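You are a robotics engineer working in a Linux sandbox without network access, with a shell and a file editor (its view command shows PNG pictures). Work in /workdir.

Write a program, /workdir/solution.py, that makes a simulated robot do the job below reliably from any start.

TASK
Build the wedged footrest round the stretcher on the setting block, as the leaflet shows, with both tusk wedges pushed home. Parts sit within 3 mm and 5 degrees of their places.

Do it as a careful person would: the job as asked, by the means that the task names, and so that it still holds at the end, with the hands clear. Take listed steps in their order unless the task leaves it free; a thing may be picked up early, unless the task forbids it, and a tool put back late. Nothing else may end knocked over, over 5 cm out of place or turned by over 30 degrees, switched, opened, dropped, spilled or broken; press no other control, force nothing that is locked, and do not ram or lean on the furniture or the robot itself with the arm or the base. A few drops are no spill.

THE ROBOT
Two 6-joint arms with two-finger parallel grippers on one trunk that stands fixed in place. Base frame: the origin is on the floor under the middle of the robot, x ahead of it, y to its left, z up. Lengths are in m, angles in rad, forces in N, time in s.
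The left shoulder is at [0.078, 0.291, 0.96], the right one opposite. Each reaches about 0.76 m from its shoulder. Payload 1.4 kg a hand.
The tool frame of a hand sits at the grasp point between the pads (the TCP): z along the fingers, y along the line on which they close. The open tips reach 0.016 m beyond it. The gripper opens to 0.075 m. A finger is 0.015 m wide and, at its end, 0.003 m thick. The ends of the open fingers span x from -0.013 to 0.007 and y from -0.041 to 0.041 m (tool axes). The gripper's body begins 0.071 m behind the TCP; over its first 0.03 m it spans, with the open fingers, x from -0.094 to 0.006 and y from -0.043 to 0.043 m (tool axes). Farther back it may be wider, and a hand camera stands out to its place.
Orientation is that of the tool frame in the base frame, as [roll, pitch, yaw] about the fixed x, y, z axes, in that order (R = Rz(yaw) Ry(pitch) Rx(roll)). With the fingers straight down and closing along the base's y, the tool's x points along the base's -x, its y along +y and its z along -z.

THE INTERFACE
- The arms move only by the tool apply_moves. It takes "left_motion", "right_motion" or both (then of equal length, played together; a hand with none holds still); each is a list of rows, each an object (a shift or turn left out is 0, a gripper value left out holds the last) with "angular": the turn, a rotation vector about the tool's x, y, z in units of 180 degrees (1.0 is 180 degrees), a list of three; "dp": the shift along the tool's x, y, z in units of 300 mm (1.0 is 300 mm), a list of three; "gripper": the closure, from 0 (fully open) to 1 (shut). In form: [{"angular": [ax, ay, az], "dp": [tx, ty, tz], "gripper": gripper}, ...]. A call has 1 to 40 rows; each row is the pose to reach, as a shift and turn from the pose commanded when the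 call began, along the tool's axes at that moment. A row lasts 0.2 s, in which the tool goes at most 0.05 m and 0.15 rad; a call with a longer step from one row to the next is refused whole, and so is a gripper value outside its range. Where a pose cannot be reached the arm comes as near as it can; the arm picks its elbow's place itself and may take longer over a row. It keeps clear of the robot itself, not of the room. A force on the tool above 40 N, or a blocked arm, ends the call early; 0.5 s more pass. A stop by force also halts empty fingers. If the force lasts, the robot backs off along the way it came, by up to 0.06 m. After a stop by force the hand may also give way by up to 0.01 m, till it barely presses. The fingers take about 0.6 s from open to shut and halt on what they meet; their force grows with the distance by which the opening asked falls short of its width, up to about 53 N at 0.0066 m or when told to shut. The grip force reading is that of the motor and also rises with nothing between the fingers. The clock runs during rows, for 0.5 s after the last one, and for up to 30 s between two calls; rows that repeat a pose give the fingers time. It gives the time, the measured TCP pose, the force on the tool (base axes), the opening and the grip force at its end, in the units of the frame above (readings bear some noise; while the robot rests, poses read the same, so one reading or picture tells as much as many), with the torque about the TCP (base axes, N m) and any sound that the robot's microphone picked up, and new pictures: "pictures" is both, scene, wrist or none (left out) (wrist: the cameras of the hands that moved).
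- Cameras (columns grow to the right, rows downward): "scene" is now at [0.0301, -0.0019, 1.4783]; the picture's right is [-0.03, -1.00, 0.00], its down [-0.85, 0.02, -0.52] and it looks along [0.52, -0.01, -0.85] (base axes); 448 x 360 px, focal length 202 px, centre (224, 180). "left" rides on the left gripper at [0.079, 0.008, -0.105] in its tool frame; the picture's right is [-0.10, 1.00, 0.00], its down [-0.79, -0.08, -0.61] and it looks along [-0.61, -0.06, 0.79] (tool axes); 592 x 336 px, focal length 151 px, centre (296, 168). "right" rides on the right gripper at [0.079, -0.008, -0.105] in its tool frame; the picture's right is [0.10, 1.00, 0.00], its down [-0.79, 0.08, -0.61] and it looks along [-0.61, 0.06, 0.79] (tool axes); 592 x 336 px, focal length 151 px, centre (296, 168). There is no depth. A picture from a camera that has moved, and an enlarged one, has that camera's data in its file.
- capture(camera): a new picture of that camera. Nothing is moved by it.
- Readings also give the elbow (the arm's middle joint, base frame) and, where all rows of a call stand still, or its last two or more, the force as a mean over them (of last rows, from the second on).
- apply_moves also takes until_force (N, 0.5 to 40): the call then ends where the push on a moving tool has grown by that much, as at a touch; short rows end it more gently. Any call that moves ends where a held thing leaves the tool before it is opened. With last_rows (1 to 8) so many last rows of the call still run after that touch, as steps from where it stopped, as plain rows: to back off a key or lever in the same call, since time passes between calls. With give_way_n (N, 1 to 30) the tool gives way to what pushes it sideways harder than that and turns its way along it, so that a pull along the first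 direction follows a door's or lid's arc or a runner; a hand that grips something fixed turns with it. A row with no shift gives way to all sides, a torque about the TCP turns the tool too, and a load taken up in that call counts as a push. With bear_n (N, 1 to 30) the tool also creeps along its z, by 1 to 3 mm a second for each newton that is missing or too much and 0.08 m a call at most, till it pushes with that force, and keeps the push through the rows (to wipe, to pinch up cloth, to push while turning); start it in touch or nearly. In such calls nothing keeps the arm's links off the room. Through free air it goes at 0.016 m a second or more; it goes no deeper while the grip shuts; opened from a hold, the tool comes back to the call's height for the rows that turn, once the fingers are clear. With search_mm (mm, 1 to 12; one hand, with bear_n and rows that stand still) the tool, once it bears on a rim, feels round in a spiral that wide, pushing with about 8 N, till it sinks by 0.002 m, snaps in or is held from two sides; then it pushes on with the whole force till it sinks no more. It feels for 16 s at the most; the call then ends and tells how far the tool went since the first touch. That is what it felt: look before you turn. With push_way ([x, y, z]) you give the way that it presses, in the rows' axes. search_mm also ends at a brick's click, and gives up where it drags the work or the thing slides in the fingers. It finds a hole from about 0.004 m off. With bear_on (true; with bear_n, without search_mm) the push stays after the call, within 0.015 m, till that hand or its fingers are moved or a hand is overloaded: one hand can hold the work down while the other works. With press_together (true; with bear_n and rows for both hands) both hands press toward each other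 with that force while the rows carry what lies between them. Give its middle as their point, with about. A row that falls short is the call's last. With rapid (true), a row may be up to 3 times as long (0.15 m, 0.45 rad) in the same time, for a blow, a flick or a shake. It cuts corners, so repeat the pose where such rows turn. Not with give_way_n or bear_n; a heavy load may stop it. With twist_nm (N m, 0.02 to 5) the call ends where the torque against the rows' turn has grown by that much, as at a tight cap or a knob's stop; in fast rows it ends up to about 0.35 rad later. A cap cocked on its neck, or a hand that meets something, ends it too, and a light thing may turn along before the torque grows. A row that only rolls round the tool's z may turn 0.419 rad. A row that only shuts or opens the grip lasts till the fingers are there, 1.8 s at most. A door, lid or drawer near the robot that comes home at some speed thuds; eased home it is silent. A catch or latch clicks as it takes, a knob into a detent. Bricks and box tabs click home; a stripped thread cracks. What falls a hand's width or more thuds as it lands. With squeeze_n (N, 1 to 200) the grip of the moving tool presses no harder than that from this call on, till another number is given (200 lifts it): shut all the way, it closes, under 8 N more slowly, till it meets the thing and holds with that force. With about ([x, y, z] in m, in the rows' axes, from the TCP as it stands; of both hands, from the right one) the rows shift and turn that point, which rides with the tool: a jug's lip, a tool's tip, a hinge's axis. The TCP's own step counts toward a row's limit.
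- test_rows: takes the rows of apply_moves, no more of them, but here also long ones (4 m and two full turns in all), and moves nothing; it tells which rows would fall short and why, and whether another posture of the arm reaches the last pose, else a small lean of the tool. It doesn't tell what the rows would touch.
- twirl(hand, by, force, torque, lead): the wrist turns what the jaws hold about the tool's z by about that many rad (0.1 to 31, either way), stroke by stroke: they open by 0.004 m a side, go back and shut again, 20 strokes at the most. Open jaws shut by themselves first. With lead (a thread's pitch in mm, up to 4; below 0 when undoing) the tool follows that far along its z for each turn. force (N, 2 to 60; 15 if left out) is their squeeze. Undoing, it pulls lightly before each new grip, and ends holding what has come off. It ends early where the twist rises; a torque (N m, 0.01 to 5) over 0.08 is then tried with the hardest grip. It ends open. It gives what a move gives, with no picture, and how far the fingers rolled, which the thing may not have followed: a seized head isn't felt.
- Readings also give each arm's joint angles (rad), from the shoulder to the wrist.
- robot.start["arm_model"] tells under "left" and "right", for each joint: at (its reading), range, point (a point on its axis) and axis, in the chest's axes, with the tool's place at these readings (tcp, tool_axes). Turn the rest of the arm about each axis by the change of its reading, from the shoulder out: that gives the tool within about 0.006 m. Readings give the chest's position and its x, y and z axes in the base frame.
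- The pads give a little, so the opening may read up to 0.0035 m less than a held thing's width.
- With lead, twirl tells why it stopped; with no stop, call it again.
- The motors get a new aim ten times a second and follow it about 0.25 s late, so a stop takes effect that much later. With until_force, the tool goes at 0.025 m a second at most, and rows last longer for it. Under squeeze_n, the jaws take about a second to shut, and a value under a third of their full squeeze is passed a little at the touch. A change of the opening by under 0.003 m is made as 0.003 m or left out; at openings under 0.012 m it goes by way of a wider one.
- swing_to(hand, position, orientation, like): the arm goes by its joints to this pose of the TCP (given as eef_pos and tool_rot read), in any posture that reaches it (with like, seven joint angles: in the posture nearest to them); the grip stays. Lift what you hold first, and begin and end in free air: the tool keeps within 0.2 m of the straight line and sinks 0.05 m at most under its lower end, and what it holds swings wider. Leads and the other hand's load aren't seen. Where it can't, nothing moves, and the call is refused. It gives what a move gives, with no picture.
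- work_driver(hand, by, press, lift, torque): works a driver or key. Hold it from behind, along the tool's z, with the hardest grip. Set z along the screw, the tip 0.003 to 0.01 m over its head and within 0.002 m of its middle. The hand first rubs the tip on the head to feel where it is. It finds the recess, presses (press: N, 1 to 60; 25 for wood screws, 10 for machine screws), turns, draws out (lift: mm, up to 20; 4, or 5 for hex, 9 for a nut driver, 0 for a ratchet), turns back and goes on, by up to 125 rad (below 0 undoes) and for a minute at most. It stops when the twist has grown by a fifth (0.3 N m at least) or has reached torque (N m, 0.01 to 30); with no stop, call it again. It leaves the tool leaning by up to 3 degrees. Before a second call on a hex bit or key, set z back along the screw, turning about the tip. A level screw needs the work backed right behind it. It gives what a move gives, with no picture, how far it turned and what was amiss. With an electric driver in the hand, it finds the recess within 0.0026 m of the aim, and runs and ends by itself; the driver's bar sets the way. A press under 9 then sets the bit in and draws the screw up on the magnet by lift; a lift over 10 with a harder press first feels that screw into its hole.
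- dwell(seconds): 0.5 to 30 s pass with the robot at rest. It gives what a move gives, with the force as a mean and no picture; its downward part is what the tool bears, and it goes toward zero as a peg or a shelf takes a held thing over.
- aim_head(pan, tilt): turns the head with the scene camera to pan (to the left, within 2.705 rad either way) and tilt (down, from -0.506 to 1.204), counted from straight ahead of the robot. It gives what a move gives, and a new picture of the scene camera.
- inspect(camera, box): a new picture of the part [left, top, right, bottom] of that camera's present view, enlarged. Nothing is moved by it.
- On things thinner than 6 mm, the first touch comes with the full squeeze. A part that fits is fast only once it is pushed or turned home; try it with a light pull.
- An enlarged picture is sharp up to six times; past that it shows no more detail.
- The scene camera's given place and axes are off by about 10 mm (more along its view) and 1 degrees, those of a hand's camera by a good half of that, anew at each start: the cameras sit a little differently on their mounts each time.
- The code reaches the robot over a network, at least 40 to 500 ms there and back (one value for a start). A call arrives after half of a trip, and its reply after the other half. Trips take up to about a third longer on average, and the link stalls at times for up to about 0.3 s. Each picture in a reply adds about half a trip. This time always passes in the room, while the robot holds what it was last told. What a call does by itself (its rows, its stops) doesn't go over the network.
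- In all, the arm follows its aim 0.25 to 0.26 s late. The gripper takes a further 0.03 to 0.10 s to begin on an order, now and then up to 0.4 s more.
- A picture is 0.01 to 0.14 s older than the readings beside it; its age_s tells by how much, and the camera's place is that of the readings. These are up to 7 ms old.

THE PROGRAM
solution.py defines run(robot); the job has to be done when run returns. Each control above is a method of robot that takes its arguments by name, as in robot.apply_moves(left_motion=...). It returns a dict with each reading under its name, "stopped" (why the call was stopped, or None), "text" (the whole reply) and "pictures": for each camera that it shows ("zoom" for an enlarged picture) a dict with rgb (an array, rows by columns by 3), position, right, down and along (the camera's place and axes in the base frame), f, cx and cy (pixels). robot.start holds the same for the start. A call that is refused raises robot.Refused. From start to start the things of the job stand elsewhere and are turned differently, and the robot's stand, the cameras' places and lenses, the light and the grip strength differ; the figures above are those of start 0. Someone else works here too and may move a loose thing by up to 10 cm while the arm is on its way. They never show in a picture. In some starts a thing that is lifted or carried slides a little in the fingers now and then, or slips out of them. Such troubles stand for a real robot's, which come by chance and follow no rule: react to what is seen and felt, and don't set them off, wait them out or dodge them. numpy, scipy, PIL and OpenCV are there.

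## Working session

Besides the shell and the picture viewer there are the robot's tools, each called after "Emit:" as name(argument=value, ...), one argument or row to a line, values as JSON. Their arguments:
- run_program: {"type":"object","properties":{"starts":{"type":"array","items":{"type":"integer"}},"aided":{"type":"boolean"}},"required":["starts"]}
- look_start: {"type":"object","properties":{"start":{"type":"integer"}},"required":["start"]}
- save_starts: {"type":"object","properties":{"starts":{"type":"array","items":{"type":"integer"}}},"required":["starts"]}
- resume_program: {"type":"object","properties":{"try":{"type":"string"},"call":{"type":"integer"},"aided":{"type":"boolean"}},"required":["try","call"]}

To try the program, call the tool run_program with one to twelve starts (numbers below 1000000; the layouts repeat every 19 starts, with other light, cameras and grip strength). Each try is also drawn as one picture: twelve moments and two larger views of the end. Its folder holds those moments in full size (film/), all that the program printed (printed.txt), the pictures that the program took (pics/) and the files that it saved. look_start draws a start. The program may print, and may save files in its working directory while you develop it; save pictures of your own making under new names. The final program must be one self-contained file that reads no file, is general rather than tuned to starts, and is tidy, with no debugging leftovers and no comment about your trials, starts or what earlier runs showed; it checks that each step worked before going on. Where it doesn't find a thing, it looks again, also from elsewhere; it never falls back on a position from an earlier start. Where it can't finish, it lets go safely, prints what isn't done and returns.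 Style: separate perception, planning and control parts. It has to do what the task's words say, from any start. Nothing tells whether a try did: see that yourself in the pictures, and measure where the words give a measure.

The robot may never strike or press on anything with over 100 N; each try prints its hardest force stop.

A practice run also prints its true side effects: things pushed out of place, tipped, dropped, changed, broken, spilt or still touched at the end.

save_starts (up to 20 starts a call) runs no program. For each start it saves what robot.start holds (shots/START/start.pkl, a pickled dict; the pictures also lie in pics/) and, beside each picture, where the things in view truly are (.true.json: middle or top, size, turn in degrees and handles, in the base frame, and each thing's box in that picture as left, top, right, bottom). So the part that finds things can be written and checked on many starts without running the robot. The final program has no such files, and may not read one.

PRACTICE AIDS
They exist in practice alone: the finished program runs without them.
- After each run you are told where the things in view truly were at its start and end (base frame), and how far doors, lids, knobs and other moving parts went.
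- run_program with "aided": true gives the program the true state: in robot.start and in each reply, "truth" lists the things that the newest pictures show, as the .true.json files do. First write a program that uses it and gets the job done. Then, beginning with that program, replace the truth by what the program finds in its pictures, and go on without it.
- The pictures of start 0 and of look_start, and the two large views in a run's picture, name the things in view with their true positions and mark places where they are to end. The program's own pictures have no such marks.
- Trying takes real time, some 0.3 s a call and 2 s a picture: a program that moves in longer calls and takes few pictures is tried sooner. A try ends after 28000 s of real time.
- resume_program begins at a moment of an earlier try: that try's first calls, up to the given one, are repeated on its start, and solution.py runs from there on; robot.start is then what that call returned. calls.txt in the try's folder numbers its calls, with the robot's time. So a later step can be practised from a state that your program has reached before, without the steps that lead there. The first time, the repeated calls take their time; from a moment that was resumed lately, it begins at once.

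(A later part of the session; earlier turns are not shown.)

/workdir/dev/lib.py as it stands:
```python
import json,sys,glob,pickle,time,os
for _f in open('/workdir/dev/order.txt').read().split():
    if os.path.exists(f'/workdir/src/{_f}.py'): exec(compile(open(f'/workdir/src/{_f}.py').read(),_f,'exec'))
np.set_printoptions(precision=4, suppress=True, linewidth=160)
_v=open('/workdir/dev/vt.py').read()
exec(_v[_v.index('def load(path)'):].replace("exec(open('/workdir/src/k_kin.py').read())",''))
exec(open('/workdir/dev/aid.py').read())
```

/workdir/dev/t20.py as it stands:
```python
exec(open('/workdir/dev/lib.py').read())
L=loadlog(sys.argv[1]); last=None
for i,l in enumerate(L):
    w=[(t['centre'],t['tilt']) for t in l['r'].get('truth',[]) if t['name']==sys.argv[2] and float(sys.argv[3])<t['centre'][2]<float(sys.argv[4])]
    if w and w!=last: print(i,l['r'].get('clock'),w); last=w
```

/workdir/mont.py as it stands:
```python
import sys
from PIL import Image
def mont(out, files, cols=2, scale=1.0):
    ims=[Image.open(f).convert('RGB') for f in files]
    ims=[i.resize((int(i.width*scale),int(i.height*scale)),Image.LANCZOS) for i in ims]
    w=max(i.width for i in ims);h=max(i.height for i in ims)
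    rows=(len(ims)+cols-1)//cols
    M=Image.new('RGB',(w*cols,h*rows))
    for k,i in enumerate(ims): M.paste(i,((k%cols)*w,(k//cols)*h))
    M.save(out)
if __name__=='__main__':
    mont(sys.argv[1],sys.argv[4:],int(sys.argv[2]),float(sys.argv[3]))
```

```bash
cd /workdir; awk '/FITTED leg/{f=1} f' runs/016_start39/dbg.txt | sed -E 's/(peg|rai|tre):[0-9.]+\/[0-9]+ //g' | cut -c1-170 | head -62; python3 dev/t20.py 016_start39 'tusk wedge' 0.79 0.85 | head -20;  python3 dev/t20.py 016_start39 'leg board' 0.79 0.85 | tail -12
```

```text
[92] FITTED leg 1 0 [ 0.3 -0.1 -0.3] 0.1 238s
[92] plan wedge [ 312. -176.  777.] ('right', array([ 9., -0., 30.]), 'tilt', 40, 'yaw', 85, 90, 'lean', 0, 1) (0.2s)
[95] look r hand[ 0.8 -1.3 -1.7 -0.4 -0.   0.1] str:0.94/59 leg:0.94/30 leg:0.99/196 wed:1.00/16 wed:0.98/34 |   (1.3s)
[96]   move r err[ 0.1 -0.3  1.5 -0.1 -0.2 -0.1] lag[-0.1  0.2 -0.9  0.1  0.1  0.1]
[98] look r hand[-0.5  0.8 -0.5 -0.2 -0.  -0. ] str:0.90/96 leg:1.00/5 leg:0.94/205 wed:1.00/20 wed:0.96/123 |   (1.8s)
[99]   move r err[-0.4  0.3 -0.3 -0.   0.1  0.2] lag[ 0.2  0.  -0.7  0.1  0.1 -0. ]
[100]   move r err[-0.5 -0.3 -1.5  0.1  0.2 -0.1] lag[ 0.5  0.2  0.2 -0.  -0.1  0.1]
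[101] opening 0 [0.0111]
[102]   move r err[-1.1 -0.2 -2.6  0.1  0.3  0. ] lag[ 0.6  0.1  1.6 -0.  -0.2 -0. ]
[103]   move r err[ 0.2 -0.2 -0.3  0.   0.2 -0. ] lag[ 0.5  0.2  1.7 -0.  -0.3 -0. ]
[104] look r hand[-0.1 -0.1 -0.3  0.  -0.   0.1] str:0.92/88 leg:0.91/119 leg:0.96/265 wed:1.00/8 wed:0.98/53 |   (1.1s)
[107] look r hand[ 0.8 -0.7 -0.  -0.  -0.2 -0.1] str:0.97/207 leg:0.85/134 leg:0.98/548 wed:1.00/20 wed:0.97/78 |   (2.1s)
[108]   move r err[ 0.4 -0.7  2.6 -0.1 -0.2 -0.2] lag[-0.3  0.4 -1.6  0.   0.1  0.1]
[108] >> sink right  33 
[109]   move r err[-1.2  0.2 -2.3 -0.   0.2  0.1] lag[ 0.5  0.3 -0.2  0.  -0.   0.1]
[110]   move r err[ 0.9 -0.1  0.2 -0.1 -0.1  0.2] lag[-0.1  0.4 -0.3  0.1  0.1 -0.1]
[111]   move r err[-0.  -0.5 -1.5  0.1  0.1 -0.1] lag[-0.   0.7  0.6  0.   0.   0. ]
[114] look r hand[-0.3  0.8 -0.2  0.   0.   0.1] str:0.94/370 leg:0.94/288 leg:0.96/756 wed:1.00/44 wed:0.91/109 |   (2.7s)
[115]   move r err[-0.6  0.3 -0.7 -0.   0.3  0. ] lag[ 0.4  0.5  1.   0.  -0.1 -0. ]
[116]   move r err[ 0.2  0.7  0.5  0.1 -0.   0. ] lag[ 0.3  0.1  0.7 -0.  -0.1 -0. ]
[117]   move r err[-0.2 -0.4  0.1 -0.  -0.2 -0. ] lag[ 0.3  0.2  0.7  0.  -0.1 -0. ]
[118]   move r err[-0.   1.   0.9  0.3  0.1  0.2] lag[ 0.3 -0.1  0.7 -0.1 -0.1 -0.1]
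[119]   move r err[-0.5 -0.1 -0.5 -0.1  0.  -0.1] lag[0. 0. 0. 0. 0. 0.]
[120] opening 0.0191 [0.0189]
[121]   move r err[-1.4 -0.4 -5.2 -0.1  0.4  0.1] lag[ 0.8  0.3  3.1  0.  -0.3 -0.1]
[122]   move r err[ 0.5 -0.1 -1.2 -0.1  0.2  0. ] lag[ 0.5  0.3  3.8  0.1 -0.4 -0.1]
[125] look r hand[ 0.3 -0.3 -1.   0.   0.1  0. ] str:0.91/425 leg:0.95/275 leg:0.99/659 wed:1.00/38 wed:0.97/92 | wed[ 0.2  0.3 -2.3 -1.   0.8  0. ]  (3.4s)
   press with right yaw 0 tilt 10
[125] >> press wedge right   
[127] look r hand[ 0.2  0.1  0.7  0.1  0.  -0.1] str:0.95/130 leg:0.96/294 leg:0.98/178 wed:1.00/20 |   (0.9s)
[128]   move r err[-0.3 -0.1  3.6  0.5 -0.  -0.1] lag[ 0.2  0.1 -2.1 -0.3  0.   0. ]
[129]   move r err[-0.1 -0.5  0.3 -0.2 -0.1 -0.1] lag[ 0.3  0.4 -2.3 -0.2  0.   0.1]
[132] look r hand[-0.2 -0.   0.5  0.   0.   0. ] str:0.95/484 leg:0.97/540 leg:0.89/555 wed:1.00/22 wed:1.00/100 |   (2.3s)
[133]   move r err[-0.2  0.5 -2.2 -0.1  0.1  0.1] lag[ 0.4  0.1 -1.  -0.1 -0.   0.1]
[134]   move r err[-0.2 -0.1  7.1  0.1 -0.4  0.3] lag[ 0.5  0.1 -1.  -0.2  0.1 -0. ]
[135]   move r err[ 0.  -0.   2.  -0.2 -0.1  0.1] lag[ 0.5  0.1 -1.  -0.1  0.1 -0. ]
[136]   move r err[-0.8  0.7  0.6 -0.2  0.1  0.3] lag[ 0.7 -0.1 -1.  -0.   0.1 -0.1]
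[137]   move r err[-0.8 -0.5 -0.9 -0.2  0.2  0.1] lag[ 0.9  0.1 -1.   0.   0.  -0.1]
[138]   move r err[-0.6 -0.2  0.5 -0.   0.2 -0. ] lag[ 1.1  0.1 -1.   0.  -0.  -0.1]
[139]   move r err[-0.5 -0.5  1.3  0.1  0.2 -0. ] lag[ 1.2  0.3 -1.   0.  -0.1 -0.1]
[140]   move r err[-0.5 -0.2 -4.9 -0.1  0.2  0.1] lag[ 0.3  0.1  2.9  0.1 -0.1 -0. ]
[141]   move r err[-0.7 -0.2 -2.8 -0.3  0.3  0.1] lag[ 0.7  0.3  4.6  0.2 -0.3 -0.1]
[144] look r hand[-0.6  0.6 -0.2 -0.1  0.1  0.1] str:0.95/480 leg:0.95/530 leg:0.91/530 wed:1.00/22 wed:1.00/91 | wed[-0.1  0.  -2.1  2.1  0.2  0.2]  (2.6s)
Trouble: a wedge does not sit in its place
[144] >> take_stock
[144] >> retire left
[144] >> retire right
[154] plan wedge [332.  46. 777.] ('right', array([ 9., -0., 30.]), 'tilt', 39, 'yaw', 85, 90, 'lean', 0, 1) (0.1s)
[156] look r hand[ 1.3 -0.2 -0.7 -0.2 -0.2 -0.1] str:0.90/18 leg:0.94/93 wed:1.00/29 |   (1.0s)
[157]   move r err[ 1.5  0.4  2.2 -0.4 -0.3 -0.1] lag[-0.9 -0.2 -1.3  0.2  0.2  0.1]
[159] look r hand[ 0.  -0.1 -0.4 -0.1 -0.   0.1] str:0.99/61 leg:0.92/146 leg:1.00/30 wed:0.99/107 |   (2.0s)
[160]   move r err[ 0.4  0.1  0.5  0.1  0.  -0.1] lag[-1.1 -0.3 -1.6  0.2  0.2  0.1]
[161]   move r err[-1.7 -0.7 -2.4  0.1  0.3 -0. ] lag[-0.1  0.1 -0.2  0.1  0.   0.1]
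[162]   move r err[-0.9 -1.3 -1.8 -0.1  0.2  0.1] lag[ 0.5  0.9  0.9  0.2 -0.1  0.1]
[163] opening 0 [0.0111]
[164]   move r err[-0.8 -1.5 -4.5 -0.2  0.3 -0. ] lag[ 0.5  0.9  2.7  0.1 -0.2  0. ]
[165]   move r err[-0.3 -0.6 -1.7 -0.1  0.1 -0. ] lag[ 0.7  1.3  3.8  0.2 -0.2  0. ]
[166] look r hand[-0.3  0.2 -0.  -0.  -0.   0. ] str:0.91/55 leg:0.96/245 wed:1.00/50 |   (1.0s)
[169] look r hand[-0.3  0.4  0.3  0.1 -0.1  0.1] str:0.94/197 leg:0.92/123 leg:0.96/543 wed:0.98/74 wed:0.98/53 |   (2.7s)
[170]   move r err[-0.3  1.2 14.3  0.8  0.1 -0.4] lag[ 0.2 -0.7 -8.6 -0.5 -0.1  0.2]
[170] >> sink right  33 
[171]   move r err[ 0.4  1.1 20.4  2.1 -0.4 -0.6] lag[ -0.   -1.4 -15.   -1.8   0.2   0.5]
102 165.4 [([0.318, -0.177, 0.814], 0)]
109 175.9 [([0.45, -0.07, 0.841], 0)]
110 177.9 [([0.452, -0.07, 0.843], 0)]
111 180.0 [([0.45, -0.069, 0.843], 0)]
115 183.2 [([0.451, -0.071, 0.843], 0)]
116 185.3 [([0.452, -0.071, 0.845], 0)]
117 188.1 [([0.451, -0.071, 0.832], 0)]
118 190.6 [([0.452, -0.07, 0.825], 0)]
120 192.9 [([0.452, -0.068, 0.805], 1)]
133 208.8 [([0.452, -0.068, 0.805], 0)]
135 212.3 [([0.452, -0.068, 0.804], 0)]
136 213.6 [([0.452, -0.069, 0.804], 0)]
137 214.8 [([0.452, -0.069, 0.804], 1)]
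164 249.1 [([0.336, 0.045, 0.812], 1), ([0.452, -0.069, 0.804], 1)]
165 250.8 [([0.452, -0.069, 0.804], 1)]
170 258.0 [([0.452, -0.068, 0.803], 1)]
171 260.6 [([0.452, -0.068, 0.803], 0)]
173 264.9 [([0.452, -0.068, 0.802], 0)]
175 269.0 [([0.452, -0.068, 0.802], 1)]
180 274.5 [([0.452, -0.068, 0.801], 1)]
198 314.6 [([0.451, 0.151, 0.801], 0), ([0.452, -0.05, 0.8], 0)]
201 320.7 [([0.45, 0.151, 0.801], 0), ([0.452, -0.05, 0.8], 0)]
202 322.8 [([0.45, 0.151, 0.801], 0), ([0.452, -0.049, 0.8], 0)]
223 363.4 [([0.451, 0.151, 0.801], 0), ([0.452, -0.049, 0.8], 0)]
224 365.7 [([0.45, 0.151, 0.801], 0), ([0.452, -0.049, 0.8], 0)]
238 390.9 [([0.45, 0.152, 0.801], 0), ([0.452, -0.049, 0.8], 0)]
239 393.1 [([0.45, 0.152, 0.801], 0), ([0.452, -0.048, 0.8], 0)]
240 395.8 [([0.45, 0.152, 0.801], 0), ([0.452, -0.049, 0.8], 0)]
248 412.1 [([0.45, 0.152, 0.801], 0), ([0.452, -0.048, 0.8], 0)]
273 461.7 [([0.45, 0.152, 0.801], 0), ([0.451, -0.048, 0.8], 0)]
278 472.9 [([0.45, 0.152, 0.801], 0), ([0.452, -0.048, 0.8], 0)]
279 475.6 [([0.45, 0.152, 0.801], 0), ([0.451, -0.048, 0.8], 0)]
```

View /workdir/runs/016_start38/film.png

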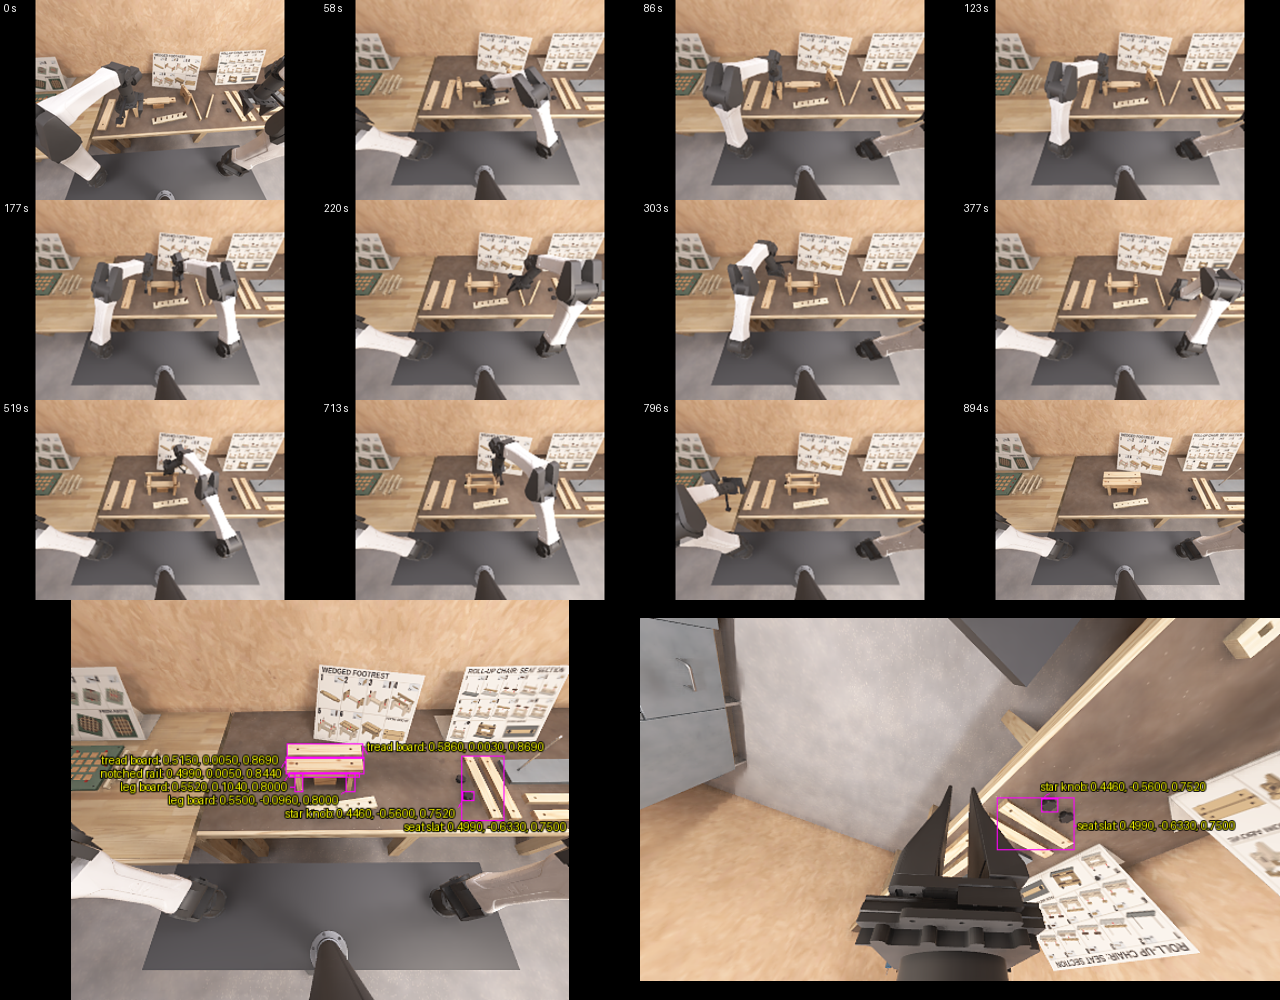

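```bash
cd /workdir; python3 dev/t20.py 016_start38 'leg board' 0.79 0.85 | awk '$1>105'| cut -c1-120 | head -50; python3 dev/t20.py 016_start38 'tusk wedge' 0.79 0.812 | head -30; cat dev/t21.py | head -30
```

```text
107 180.5 [([0.552, 0.103, 0.8], 0), ([0.551, -0.102, 0.8], 0)]
108 183.5 [([0.552, 0.1, 0.8], 0), ([0.552, -0.1, 0.8], 0)]
115 188.7 [([0.552, 0.1, 0.8], 0), ([0.551, -0.1, 0.8], 0)]
142 226.5 [([0.552, 0.1, 0.8], 0), ([0.551, -0.1, 0.8], 1)]
143 228.5 [([0.552, 0.1, 0.8], 0), ([0.551, -0.1, 0.8], 0)]
149 236.1 [([0.552, 0.101, 0.8], 0), ([0.551, -0.1, 0.8], 0)]
196 309.7 [([0.552, 0.1, 0.8], 1), ([0.551, -0.1, 0.8], 0)]
203 318.6 [([0.552, 0.101, 0.8], 0), ([0.551, -0.1, 0.8], 0)]
204 320.6 [([0.552, 0.1, 0.8], 0), ([0.551, -0.1, 0.8], 0)]
205 322.6 [([0.552, 0.101, 0.8], 0), ([0.551, -0.1, 0.8], 0)]
207 327.9 [([0.552, 0.1, 0.8], 0), ([0.551, -0.1, 0.8], 0)]
208 328.9 [([0.551, 0.1, 0.8], 0), ([0.551, -0.1, 0.8], 0)]
222 345.4 [([0.551, 0.1, 0.8], 1), ([0.551, -0.1, 0.8], 0)]
224 349.7 [([0.551, 0.1, 0.8], 0), ([0.551, -0.1, 0.8], 0)]
250 392.5 [([0.551, 0.1, 0.8], 0), ([0.552, -0.1, 0.8], 0)]
251 394.4 [([0.552, 0.1, 0.8], 0), ([0.551, -0.1, 0.8], 0)]
254 398.2 [([0.552, 0.1, 0.8], 0), ([0.55, -0.1, 0.8], 0)]
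255 400.1 [([0.553, 0.1, 0.8], 0), ([0.549, -0.1, 0.8], 0)]
260 411.2 [([0.553, 0.1, 0.8], 0), ([0.55, -0.1, 0.8], 0)]
261 413.7 [([0.552, 0.1, 0.8], 0), ([0.55, -0.1, 0.8], 0)]
262 415.7 [([0.553, 0.1, 0.8], 0), ([0.549, -0.099, 0.8], 0)]
273 436.2 [([0.553, 0.1, 0.8], 0), ([0.55, -0.099, 0.8], 0)]
274 438.2 [([0.552, 0.101, 0.8], 0), ([0.551, -0.099, 0.8], 0)]
277 440.6 [([0.552, 0.101, 0.8], 0), ([0.55, -0.099, 0.8], 0)]
278 442.6 [([0.552, 0.101, 0.8], 0), ([0.551, -0.099, 0.8], 0)]
279 444.5 [([0.552, 0.101, 0.8], 0), ([0.551, -0.098, 0.8], 0)]
280 446.5 [([0.552, 0.102, 0.8], 0), ([0.55, -0.098, 0.8], 0)]
281 449.4 [([0.552, 0.102, 0.8], 0), ([0.551, -0.098, 0.8], 0)]
282 451.6 [([0.552, 0.103, 0.8], 0), ([0.551, -0.097, 0.8], 0)]
287 462.1 [([0.552, 0.103, 0.8], 0), ([0.551, -0.096, 0.8], 0)]
291 471.1 [([0.552, 0.104, 0.8], 0), ([0.551, -0.096, 0.8], 0)]
299 485.5 [([0.552, 0.104, 0.8], 0), ([0.55, -0.096, 0.8], 0)]
304 496.3 [([0.552, 0.105, 0.8], 0), ([0.551, -0.095, 0.8], 0)]
305 498.5 [([0.552, 0.106, 0.8], 0), ([0.552, -0.094, 0.8], 0)]
306 501.1 [([0.552, 0.105, 0.8], 0), ([0.551, -0.095, 0.8], 0)]
307 503.0 [([0.552, 0.105, 0.8], 0), ([0.55, -0.095, 0.8], 0)]
314 513.7 [([0.552, 0.105, 0.8], 0), ([0.549, -0.095, 0.8], 0)]
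315 516.5 [([0.552, 0.105, 0.8], 0), ([0.55, -0.095, 0.8], 0)]
317 521.2 [([0.551, 0.104, 0.8], 0), ([0.55, -0.096, 0.8], 0)]
319 525.4 [([0.552, 0.104, 0.8], 0), ([0.55, -0.096, 0.8], 0)]
323 534.5 [([0.553, 0.104, 0.8], 0), ([0.551, -0.096, 0.8], 0)]
324 535.9 [([0.553, 0.104, 0.8], 0), ([0.55, -0.096, 0.8], 0)]
351 578.3 [([0.552, 0.104, 0.8], 0), ([0.55, -0.096, 0.8], 0)]
386 627.2 [([0.552, 0.104, 0.8], 0), ([0.549, -0.096, 0.8], 0)]
521 835.6 [([0.552, 0.104, 0.8], 0), ([0.55, -0.096, 0.8], 0)]
23 51.2 [([0.392, 0.026, 0.8], 1), ([0.428, -0.195, 0.801], 1)]
28 58.2 [([0.388, 0.044, 0.793], 0), ([0.424, -0.177, 0.791], 0)]
152 240.6 [([0.552, -0.118, 0.807], 1)]
165 256.1 [([0.552, -0.118, 0.805], 0)]
169 263.2 [([0.552, -0.118, 0.804], 0)]
170 264.6 [([0.552, -0.118, 0.804], 1)]
195 307.8 [([0.551, -0.118, 0.804], 1)]
203 318.6 [([0.552, -0.118, 0.804], 1)]
222 345.4 [([0.551, 0.118, 0.81], 1), ([0.552, -0.118, 0.804], 1)]
224 349.7 [([0.551, 0.118, 0.805], 0), ([0.552, -0.118, 0.804], 1)]
226 352.2 [([0.551, 0.118, 0.805], 1), ([0.552, -0.118, 0.804], 1)]
227 353.6 [([0.551, 0.118, 0.804], 1), ([0.552, -0.118, 0.804], 1)]
250 392.5 [([0.55, 0.118, 0.804], 1), ([0.552, -0.118, 0.804], 1)]
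251 394.4 [([0.551, 0.118, 0.804], 1), ([0.552, -0.118, 0.804], 1)]
254 398.2 [([0.552, 0.118, 0.804], 1), ([0.551, -0.118, 0.804], 1)]
255 400.1 [([0.552, 0.118, 0.804], 1), ([0.549, -0.118, 0.804], 1)]
260 411.2 [([0.552, 0.118, 0.804], 1), ([0.55, -0.118, 0.804], 1)]
262 415.7 [([0.552, 0.118, 0.804], 1), ([0.549, -0.117, 0.804], 1)]
273 436.2 [([0.552, 0.118, 0.804], 1), ([0.55, -0.117, 0.804], 1)]
274 438.2 [([0.552, 0.119, 0.804], 1), ([0.551, -0.117, 0.804], 1)]
278 442.6 [([0.551, 0.119, 0.804], 1), ([0.551, -0.117, 0.804], 1)]
279 444.5 [([0.551, 0.119, 0.805], 1), ([0.551, -0.116, 0.804], 1)]
280 446.5 [([0.552, 0.12, 0.805], 1), ([0.55, -0.116, 0.805], 1)]
281 449.4 [([0.551, 0.12, 0.805], 1), ([0.551, -0.116, 0.805], 1)]
282 451.6 [([0.551, 0.121, 0.805], 1), ([0.552, -0.115, 0.805], 1)]
283 454.2 [([0.551, 0.121, 0.805], 1), ([0.551, -0.115, 0.805], 1)]
285 458.1 [([0.551, 0.121, 0.805], 1), ([0.552, -0.115, 0.805], 1)]
286 460.1 [([0.551, 0.121, 0.805], 1), ([0.551, -0.115, 0.805], 1)]
287 462.1 [([0.551, 0.121, 0.805], 1), ([0.551, -0.114, 0.805], 1)]
288 464.1 [([0.551, 0.121, 0.805], 1), ([0.552, -0.114, 0.805], 1)]
exec(open('/workdir/dev/lib.py').read())
def tiles(run):
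    L=loadlog(run); i=[k for k,l in enumerate(L) if l['name']=='aim_head'][0]
    whole=pic(L[i]['r']['pictures']['scene']); head=Frame(whole['T'])
    return L,head,whole,[View(pic(l['r']['pictures']['zoom']),head) for l in L[i+1:i+9]]
def ortho(views,h,cell=0.003):
    xs,ys=np.arange(0.9,0.08,-cell),np.arange(0.75,-0.85,-cell)
    P=np.stack(np.broadcast_arrays(xs[:,None],ys[None],h),-1); out=np.zeros(P.shape,np.uint8)
    for v in views:
        px,d=v.project(P); m=v.contains(px,d,0); out[m]=v.sample(cv2.GaussianBlur(v.rgb,(0,0),0.8),px)[m]
    return out
if __name__=='__main__':
    ims=[]
    for s in sys.argv[1:]:
        L,head,whole,vs=tiles(f'014_start{s}'); ims.append(ortho([View(whole,head)]+vs,0.755)[...,::-1])
    sheet(ims,'/workdir/v/a.png',3)
```

```bash
cd /workdir; cat dev/t18.py dev/t19.py dev/x1.py dev/x2.py | cut -c1-260; ls -t v | head -40; ls runs/012_start0 runs/013_start0 runs/013_start0/pics runs/012_start0/pics| head -70
```

```text
exec(open('/workdir/dev/lib.py').read())
L=loadlog('009_start0')
for l in L: print(l['name'],[t['name'] for t in l['r'].get('truth',[])])
exec(open('/workdir/dev/lib.py').read())
for run in('007_start0','007_start1','007_start4'):
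    L=loadlog(run); st=L[0]['r']
    for h in MOUNT:
        c=Chain(st,h); prev=None; R=[]
        for l in L[1:]:
            if l['name']=='apply_moves' and h in l['tag']['q']:
                q=l['tag']['q'][h]; m=c.solve(read(l['r'],h))[0]
                if prev is not None: R.append((q-prev[1],q-m,len(l['kw'][h+'_motion'])))
                prev=(q,m)
        D=np.array([r[0] for r in R]); E=np.array([r[1] for r in R]); out=[]
        for lo,hi in((0.012,0.03),(0.03,0.07),(0.07,9)):
            o=''
            for j in range(6):
                k=(np.abs(D[:,j])>lo)&(np.abs(D[:,j])<hi); A=np.c_[np.ones(k.sum()),np.sign(D[k,j])]; x=np.linalg.lstsq(A,E[k,j],rcond=None)[0]
                o+=f' | {x[0]*1e3:5.1f}{x[1]*1e3:+5.1f} ±{(E[k,j]-A@x).std()*1e3:3.1f}'
            print(run[-1],h[0],lo,o)

def _build(self):
    self.prepare(); arm=self.rig.arms[1]
    for y,z,t in((-0.30,0.99,64),(-0.06,0.95,54),(-0.13,0.95,54)):
        self.rig.travel({arm:[arm.angles_for(pose((0.55,-0.2,1.03),hand_turn(0,60*DEG)))[0],arm.angles_for(pose((0.71,y,z),hand_turn(0,t*DEG)))[0]]})
        self.rig.call('capture',camera='right')
        for u in (250,310,370):
            for v in (30,75):
                self.eyes.enlarge('right',(u,v),4.5)
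Job.build=_build
def _x2(self):
    for arm in self.rig.arms: self.eyes.calibrate(arm)
    self.rig.travel({arm: [arm.angles_for(self.skills.resting_pose(arm))[0]] for arm in self.rig.arms})
    r=self.rig.call('aim_head',pan=0.0,tilt=1.05)
    self.eyes.samples=dict(self.eyes.samples,scene=r['pictures']['scene']); self.eyes.head.local=camera_pose(r['pictures']['scene'])
    for xs in ((0.15,0.46),(0.46,0.8)):
        for y in (-0.66,-0.33,0,0.33):
            self.eyes.view_of(None,np.array(list(itertools.product(xs,(y,y+0.33),(0.74,0.8)))),3)
Job.build=_x2
a.png
007_start4.png
007_start1.png
007_start0.png
b.png
runs/012_start0:
calls.txt
dbg.txt
film
film.png
log.pkl
looks.pkl
ov_0007.jpg
pics
printed.txt
solution.py

runs/012_start0/pics:
000_left.json
000_left.png
000_right.json
000_right.png
000_scene.json
000_scene.png
001_zoom.json
001_zoom.png
002_zoom.json
002_zoom.png
007_zoom.json
007_zoom.png
008_zoom.json
008_zoom.png
011_right.json
011_right.png
012_zoom.json
012_zoom.png
013_zoom.json
013_zoom.png
014_zoom.json
014_zoom.png
015_zoom.json
015_zoom.png
016_zoom.json
016_zoom.png
017_zoom.json
017_zoom.png
018_zoom.json
018_zoom.png
019_zoom.json
019_zoom.png
020_zoom.json
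020_zoom.png
021_zoom.json
021_zoom.png
022_zoom.json
022_zoom.png
023_zoom.json
023_zoom.png
024_zoom.json
024_zoom.png
025_zoom.json
025_zoom.png
026_zoom.json
026_zoom.png
029_right.json
029_right.png
030_zoom.json
030_zoom.png
031_zoom.json
031_zoom.png
032_zoom.json
032_zoom.png
033_zoom.json
033_zoom.png
034_zoom.json
```

```bash
cd /workdir; ls runs/013_start0/pics/*.png | xargs -n1 basename | tr '\n' ' '; python3 mont.py v/a.png 3 0.7 $(ls runs/013_start0/pics/*_zoom.png | tail -18)
```

```text
000_left.png 000_right.png 000_scene.png 001_zoom.png 002_zoom.png 007_zoom.png 008_zoom.png 011_right.png 012_zoom.png 013_zoom.png 014_zoom.png 015_zoom.png 016_zoom.png 017_zoom.png 
```

```bash
cd /workdir; python3 mont.py v/a.png 3 0.8 $(ls runs/012_start0/pics/*_zoom.png | tail -12) runs/013_start0/pics/01[2-7]_zoom.png && echo ok
```

```text
ok
```

View /workdir/v/a.png

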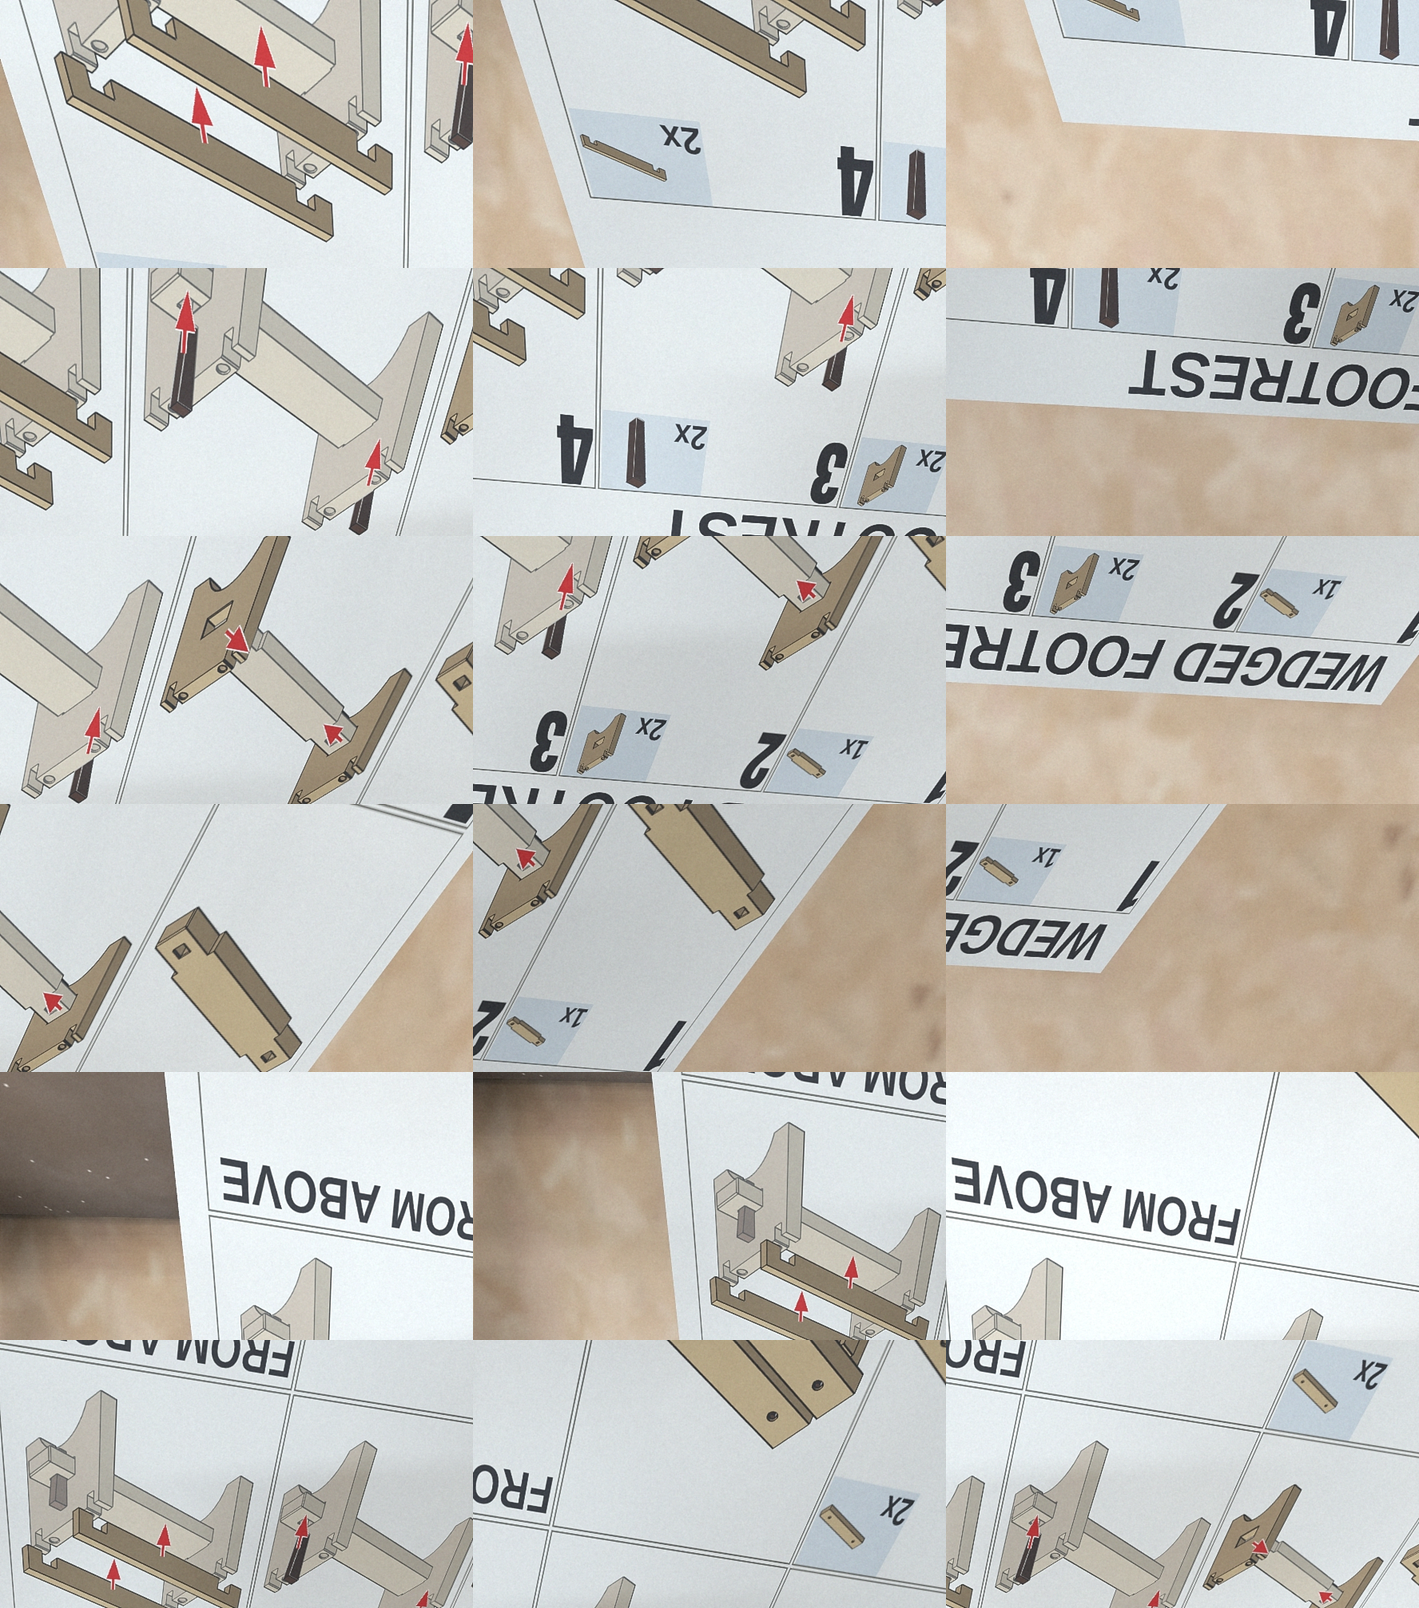

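```bash
cd /workdir; python3 - <<'E'
import cv2
for n,f in (('a','013'),):
    im=cv2.imread(f'runs/013_start0/pics/{f}_zoom.png')[::-1,::-1]; print(im.shape)
    im=cv2.resize(im[20:300,30:360],None,fx=4,fy=4,interpolation=cv2.INTER_CUBIC); cv2.imwrite('v/a.png',im)
E
ls /tmp/*.py; grep -l -i "wedge\|DLT" /tmp/*.py dev/*.py
```

```text
(336, 592, 3)
/tmp/d.py
/tmp/p.py
/tmp/p.py
dev/aid.py
dev/dbg.py
dev/e2.py
dev/e3.py
dev/shp.py
dev/t16.py
dev/t17.py
dev/t22.py
dev/t24.py
```

View /workdir/v/a.png

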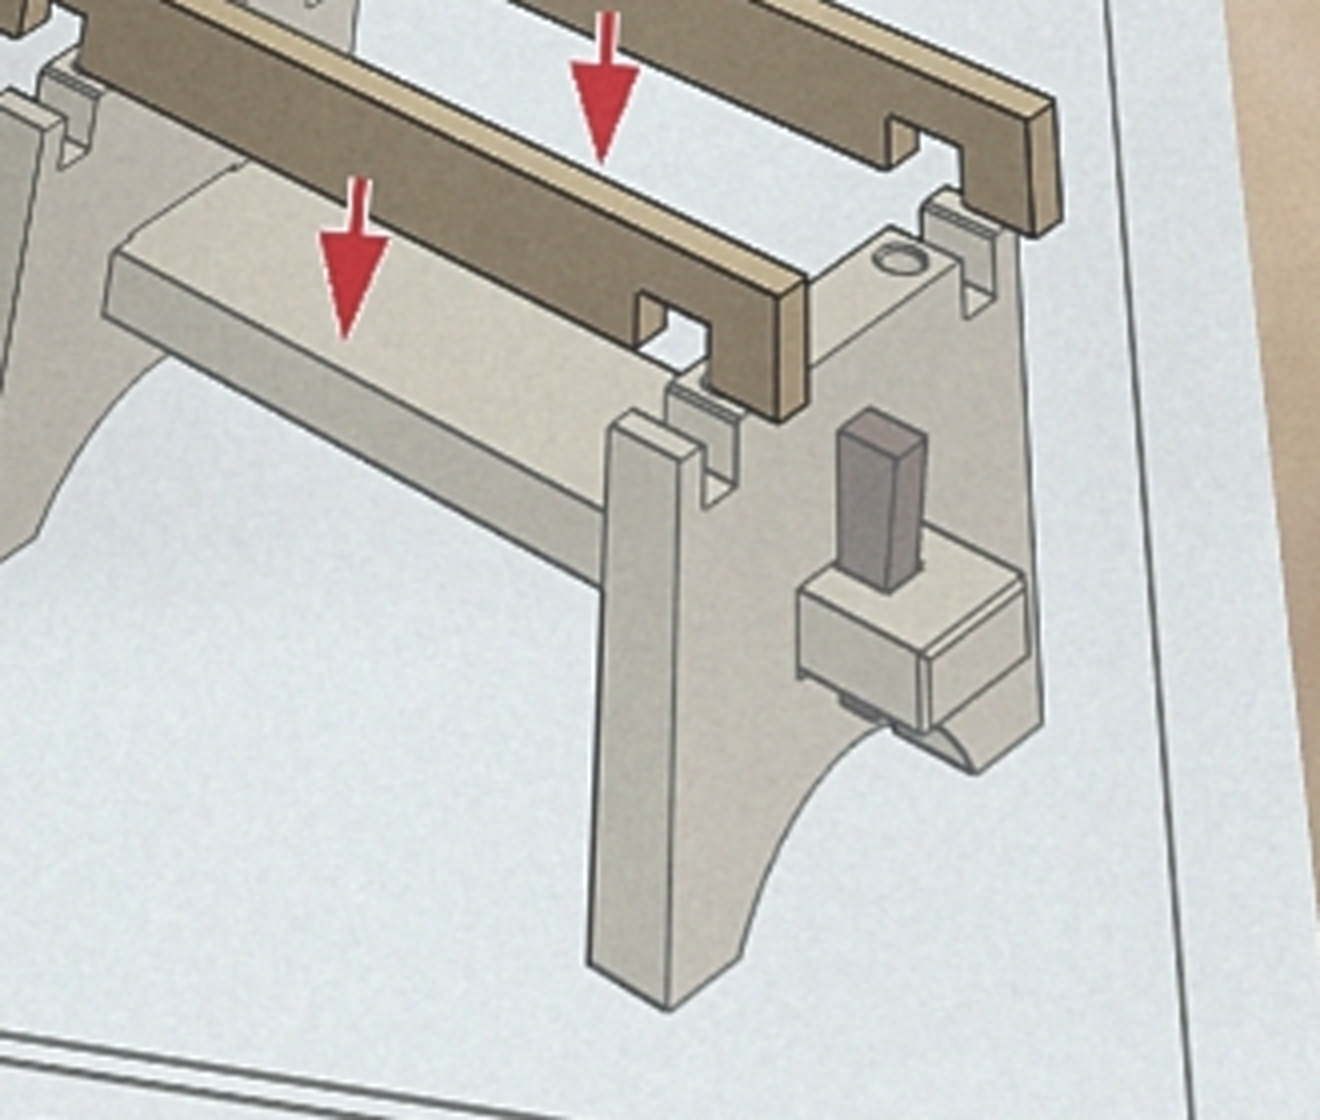

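```bash
cd /workdir; cat > dev/t25.py <<'E'
import numpy as np
from scipy.optimize import least_squares
P=[((110,-68,-59),(667,1011)),((90,-68,-59),(589,964)),((110,-68,61),(681,462)),((90,-68,61),(612,427)),((110,-59.5,61),(699,447)),((90,-59.5,61),(632,409)),((110,68,-59),(1043,723)),((110,-58.8,45),(705,508)),((110,-45.9,45),(737,486)),((110,45.9,45),(966,319)),((110,58.8,45),(995,297)),((90,45.2,61),(889,226)),((110,-20,9),(800,591)),((110,-20,-9),(798,676)),((141,-20,9),(920,655)),((141,-20,-9),(919,732)),((142,19,9),(1025,580)),((142,19,-9),(1028,657)),((-90,-28,9),(118,254)),((-90,-28,-9),(104,316))]
X=np.array([p[0] for p in P],float); U=np.array([p[1] for p in P],float)
def pr(m,X): M=np.r_[m,1].reshape(3,4); h=np.c_[X,np.ones(len(X))]@M.T; return h[:,:2]/h[:,2:]
m=least_squares(lambda m:(pr(m,X)-U).ravel(),np.r_[3,2,0,400,2,-2,-4,400,0,0,0.],x_scale='jac').x
print((pr(m,X)-U).round(1).T)
W=np.array([(838,431),(897,460),(927,436),(870,407)])
r=least_squares(lambda v:(pr(m,np.array([(v[1],-6,v[0]),(v[1]+16,-6,v[0]),(v[1]+16,6,v[0]),(v[1],6,v[0])]))-W).ravel(),[40,110]); print(r.x,r.fun.round(1))
for u in ((841,705),(876,722)):
  print(least_squares(lambda v:(pr(m,np.array([(v[1],-6,v[0])]))-u).ravel(),[40,110]).x)
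E
python3 dev/t25.py
```

```text
[[-0.7 -0.4 -0.3 -0.6  3.1  0.7 -0.7 -2.5 -1.7 -1.5  1.1  0.3  0.9  3.
  -1.5  1.7 -0.9  0.3 -1.7  1.6]
 [ 0.1 -0.2 -0.2 -1.1 -0.7  1.6  1.1  2.7  0.8  0.5 -0.6  0.  -0.3 -5.5
  -2.2  3.4 -1.7  1.9 -1.9  2.1]]
[ 41.24671236 110.74662082] [ 0.7 -1.1  0.2 -0.8  0.4  0.9 -1.3  0.9]
[-22.39468368 110.62721096]
[-21.9520636  119.66711121]
```

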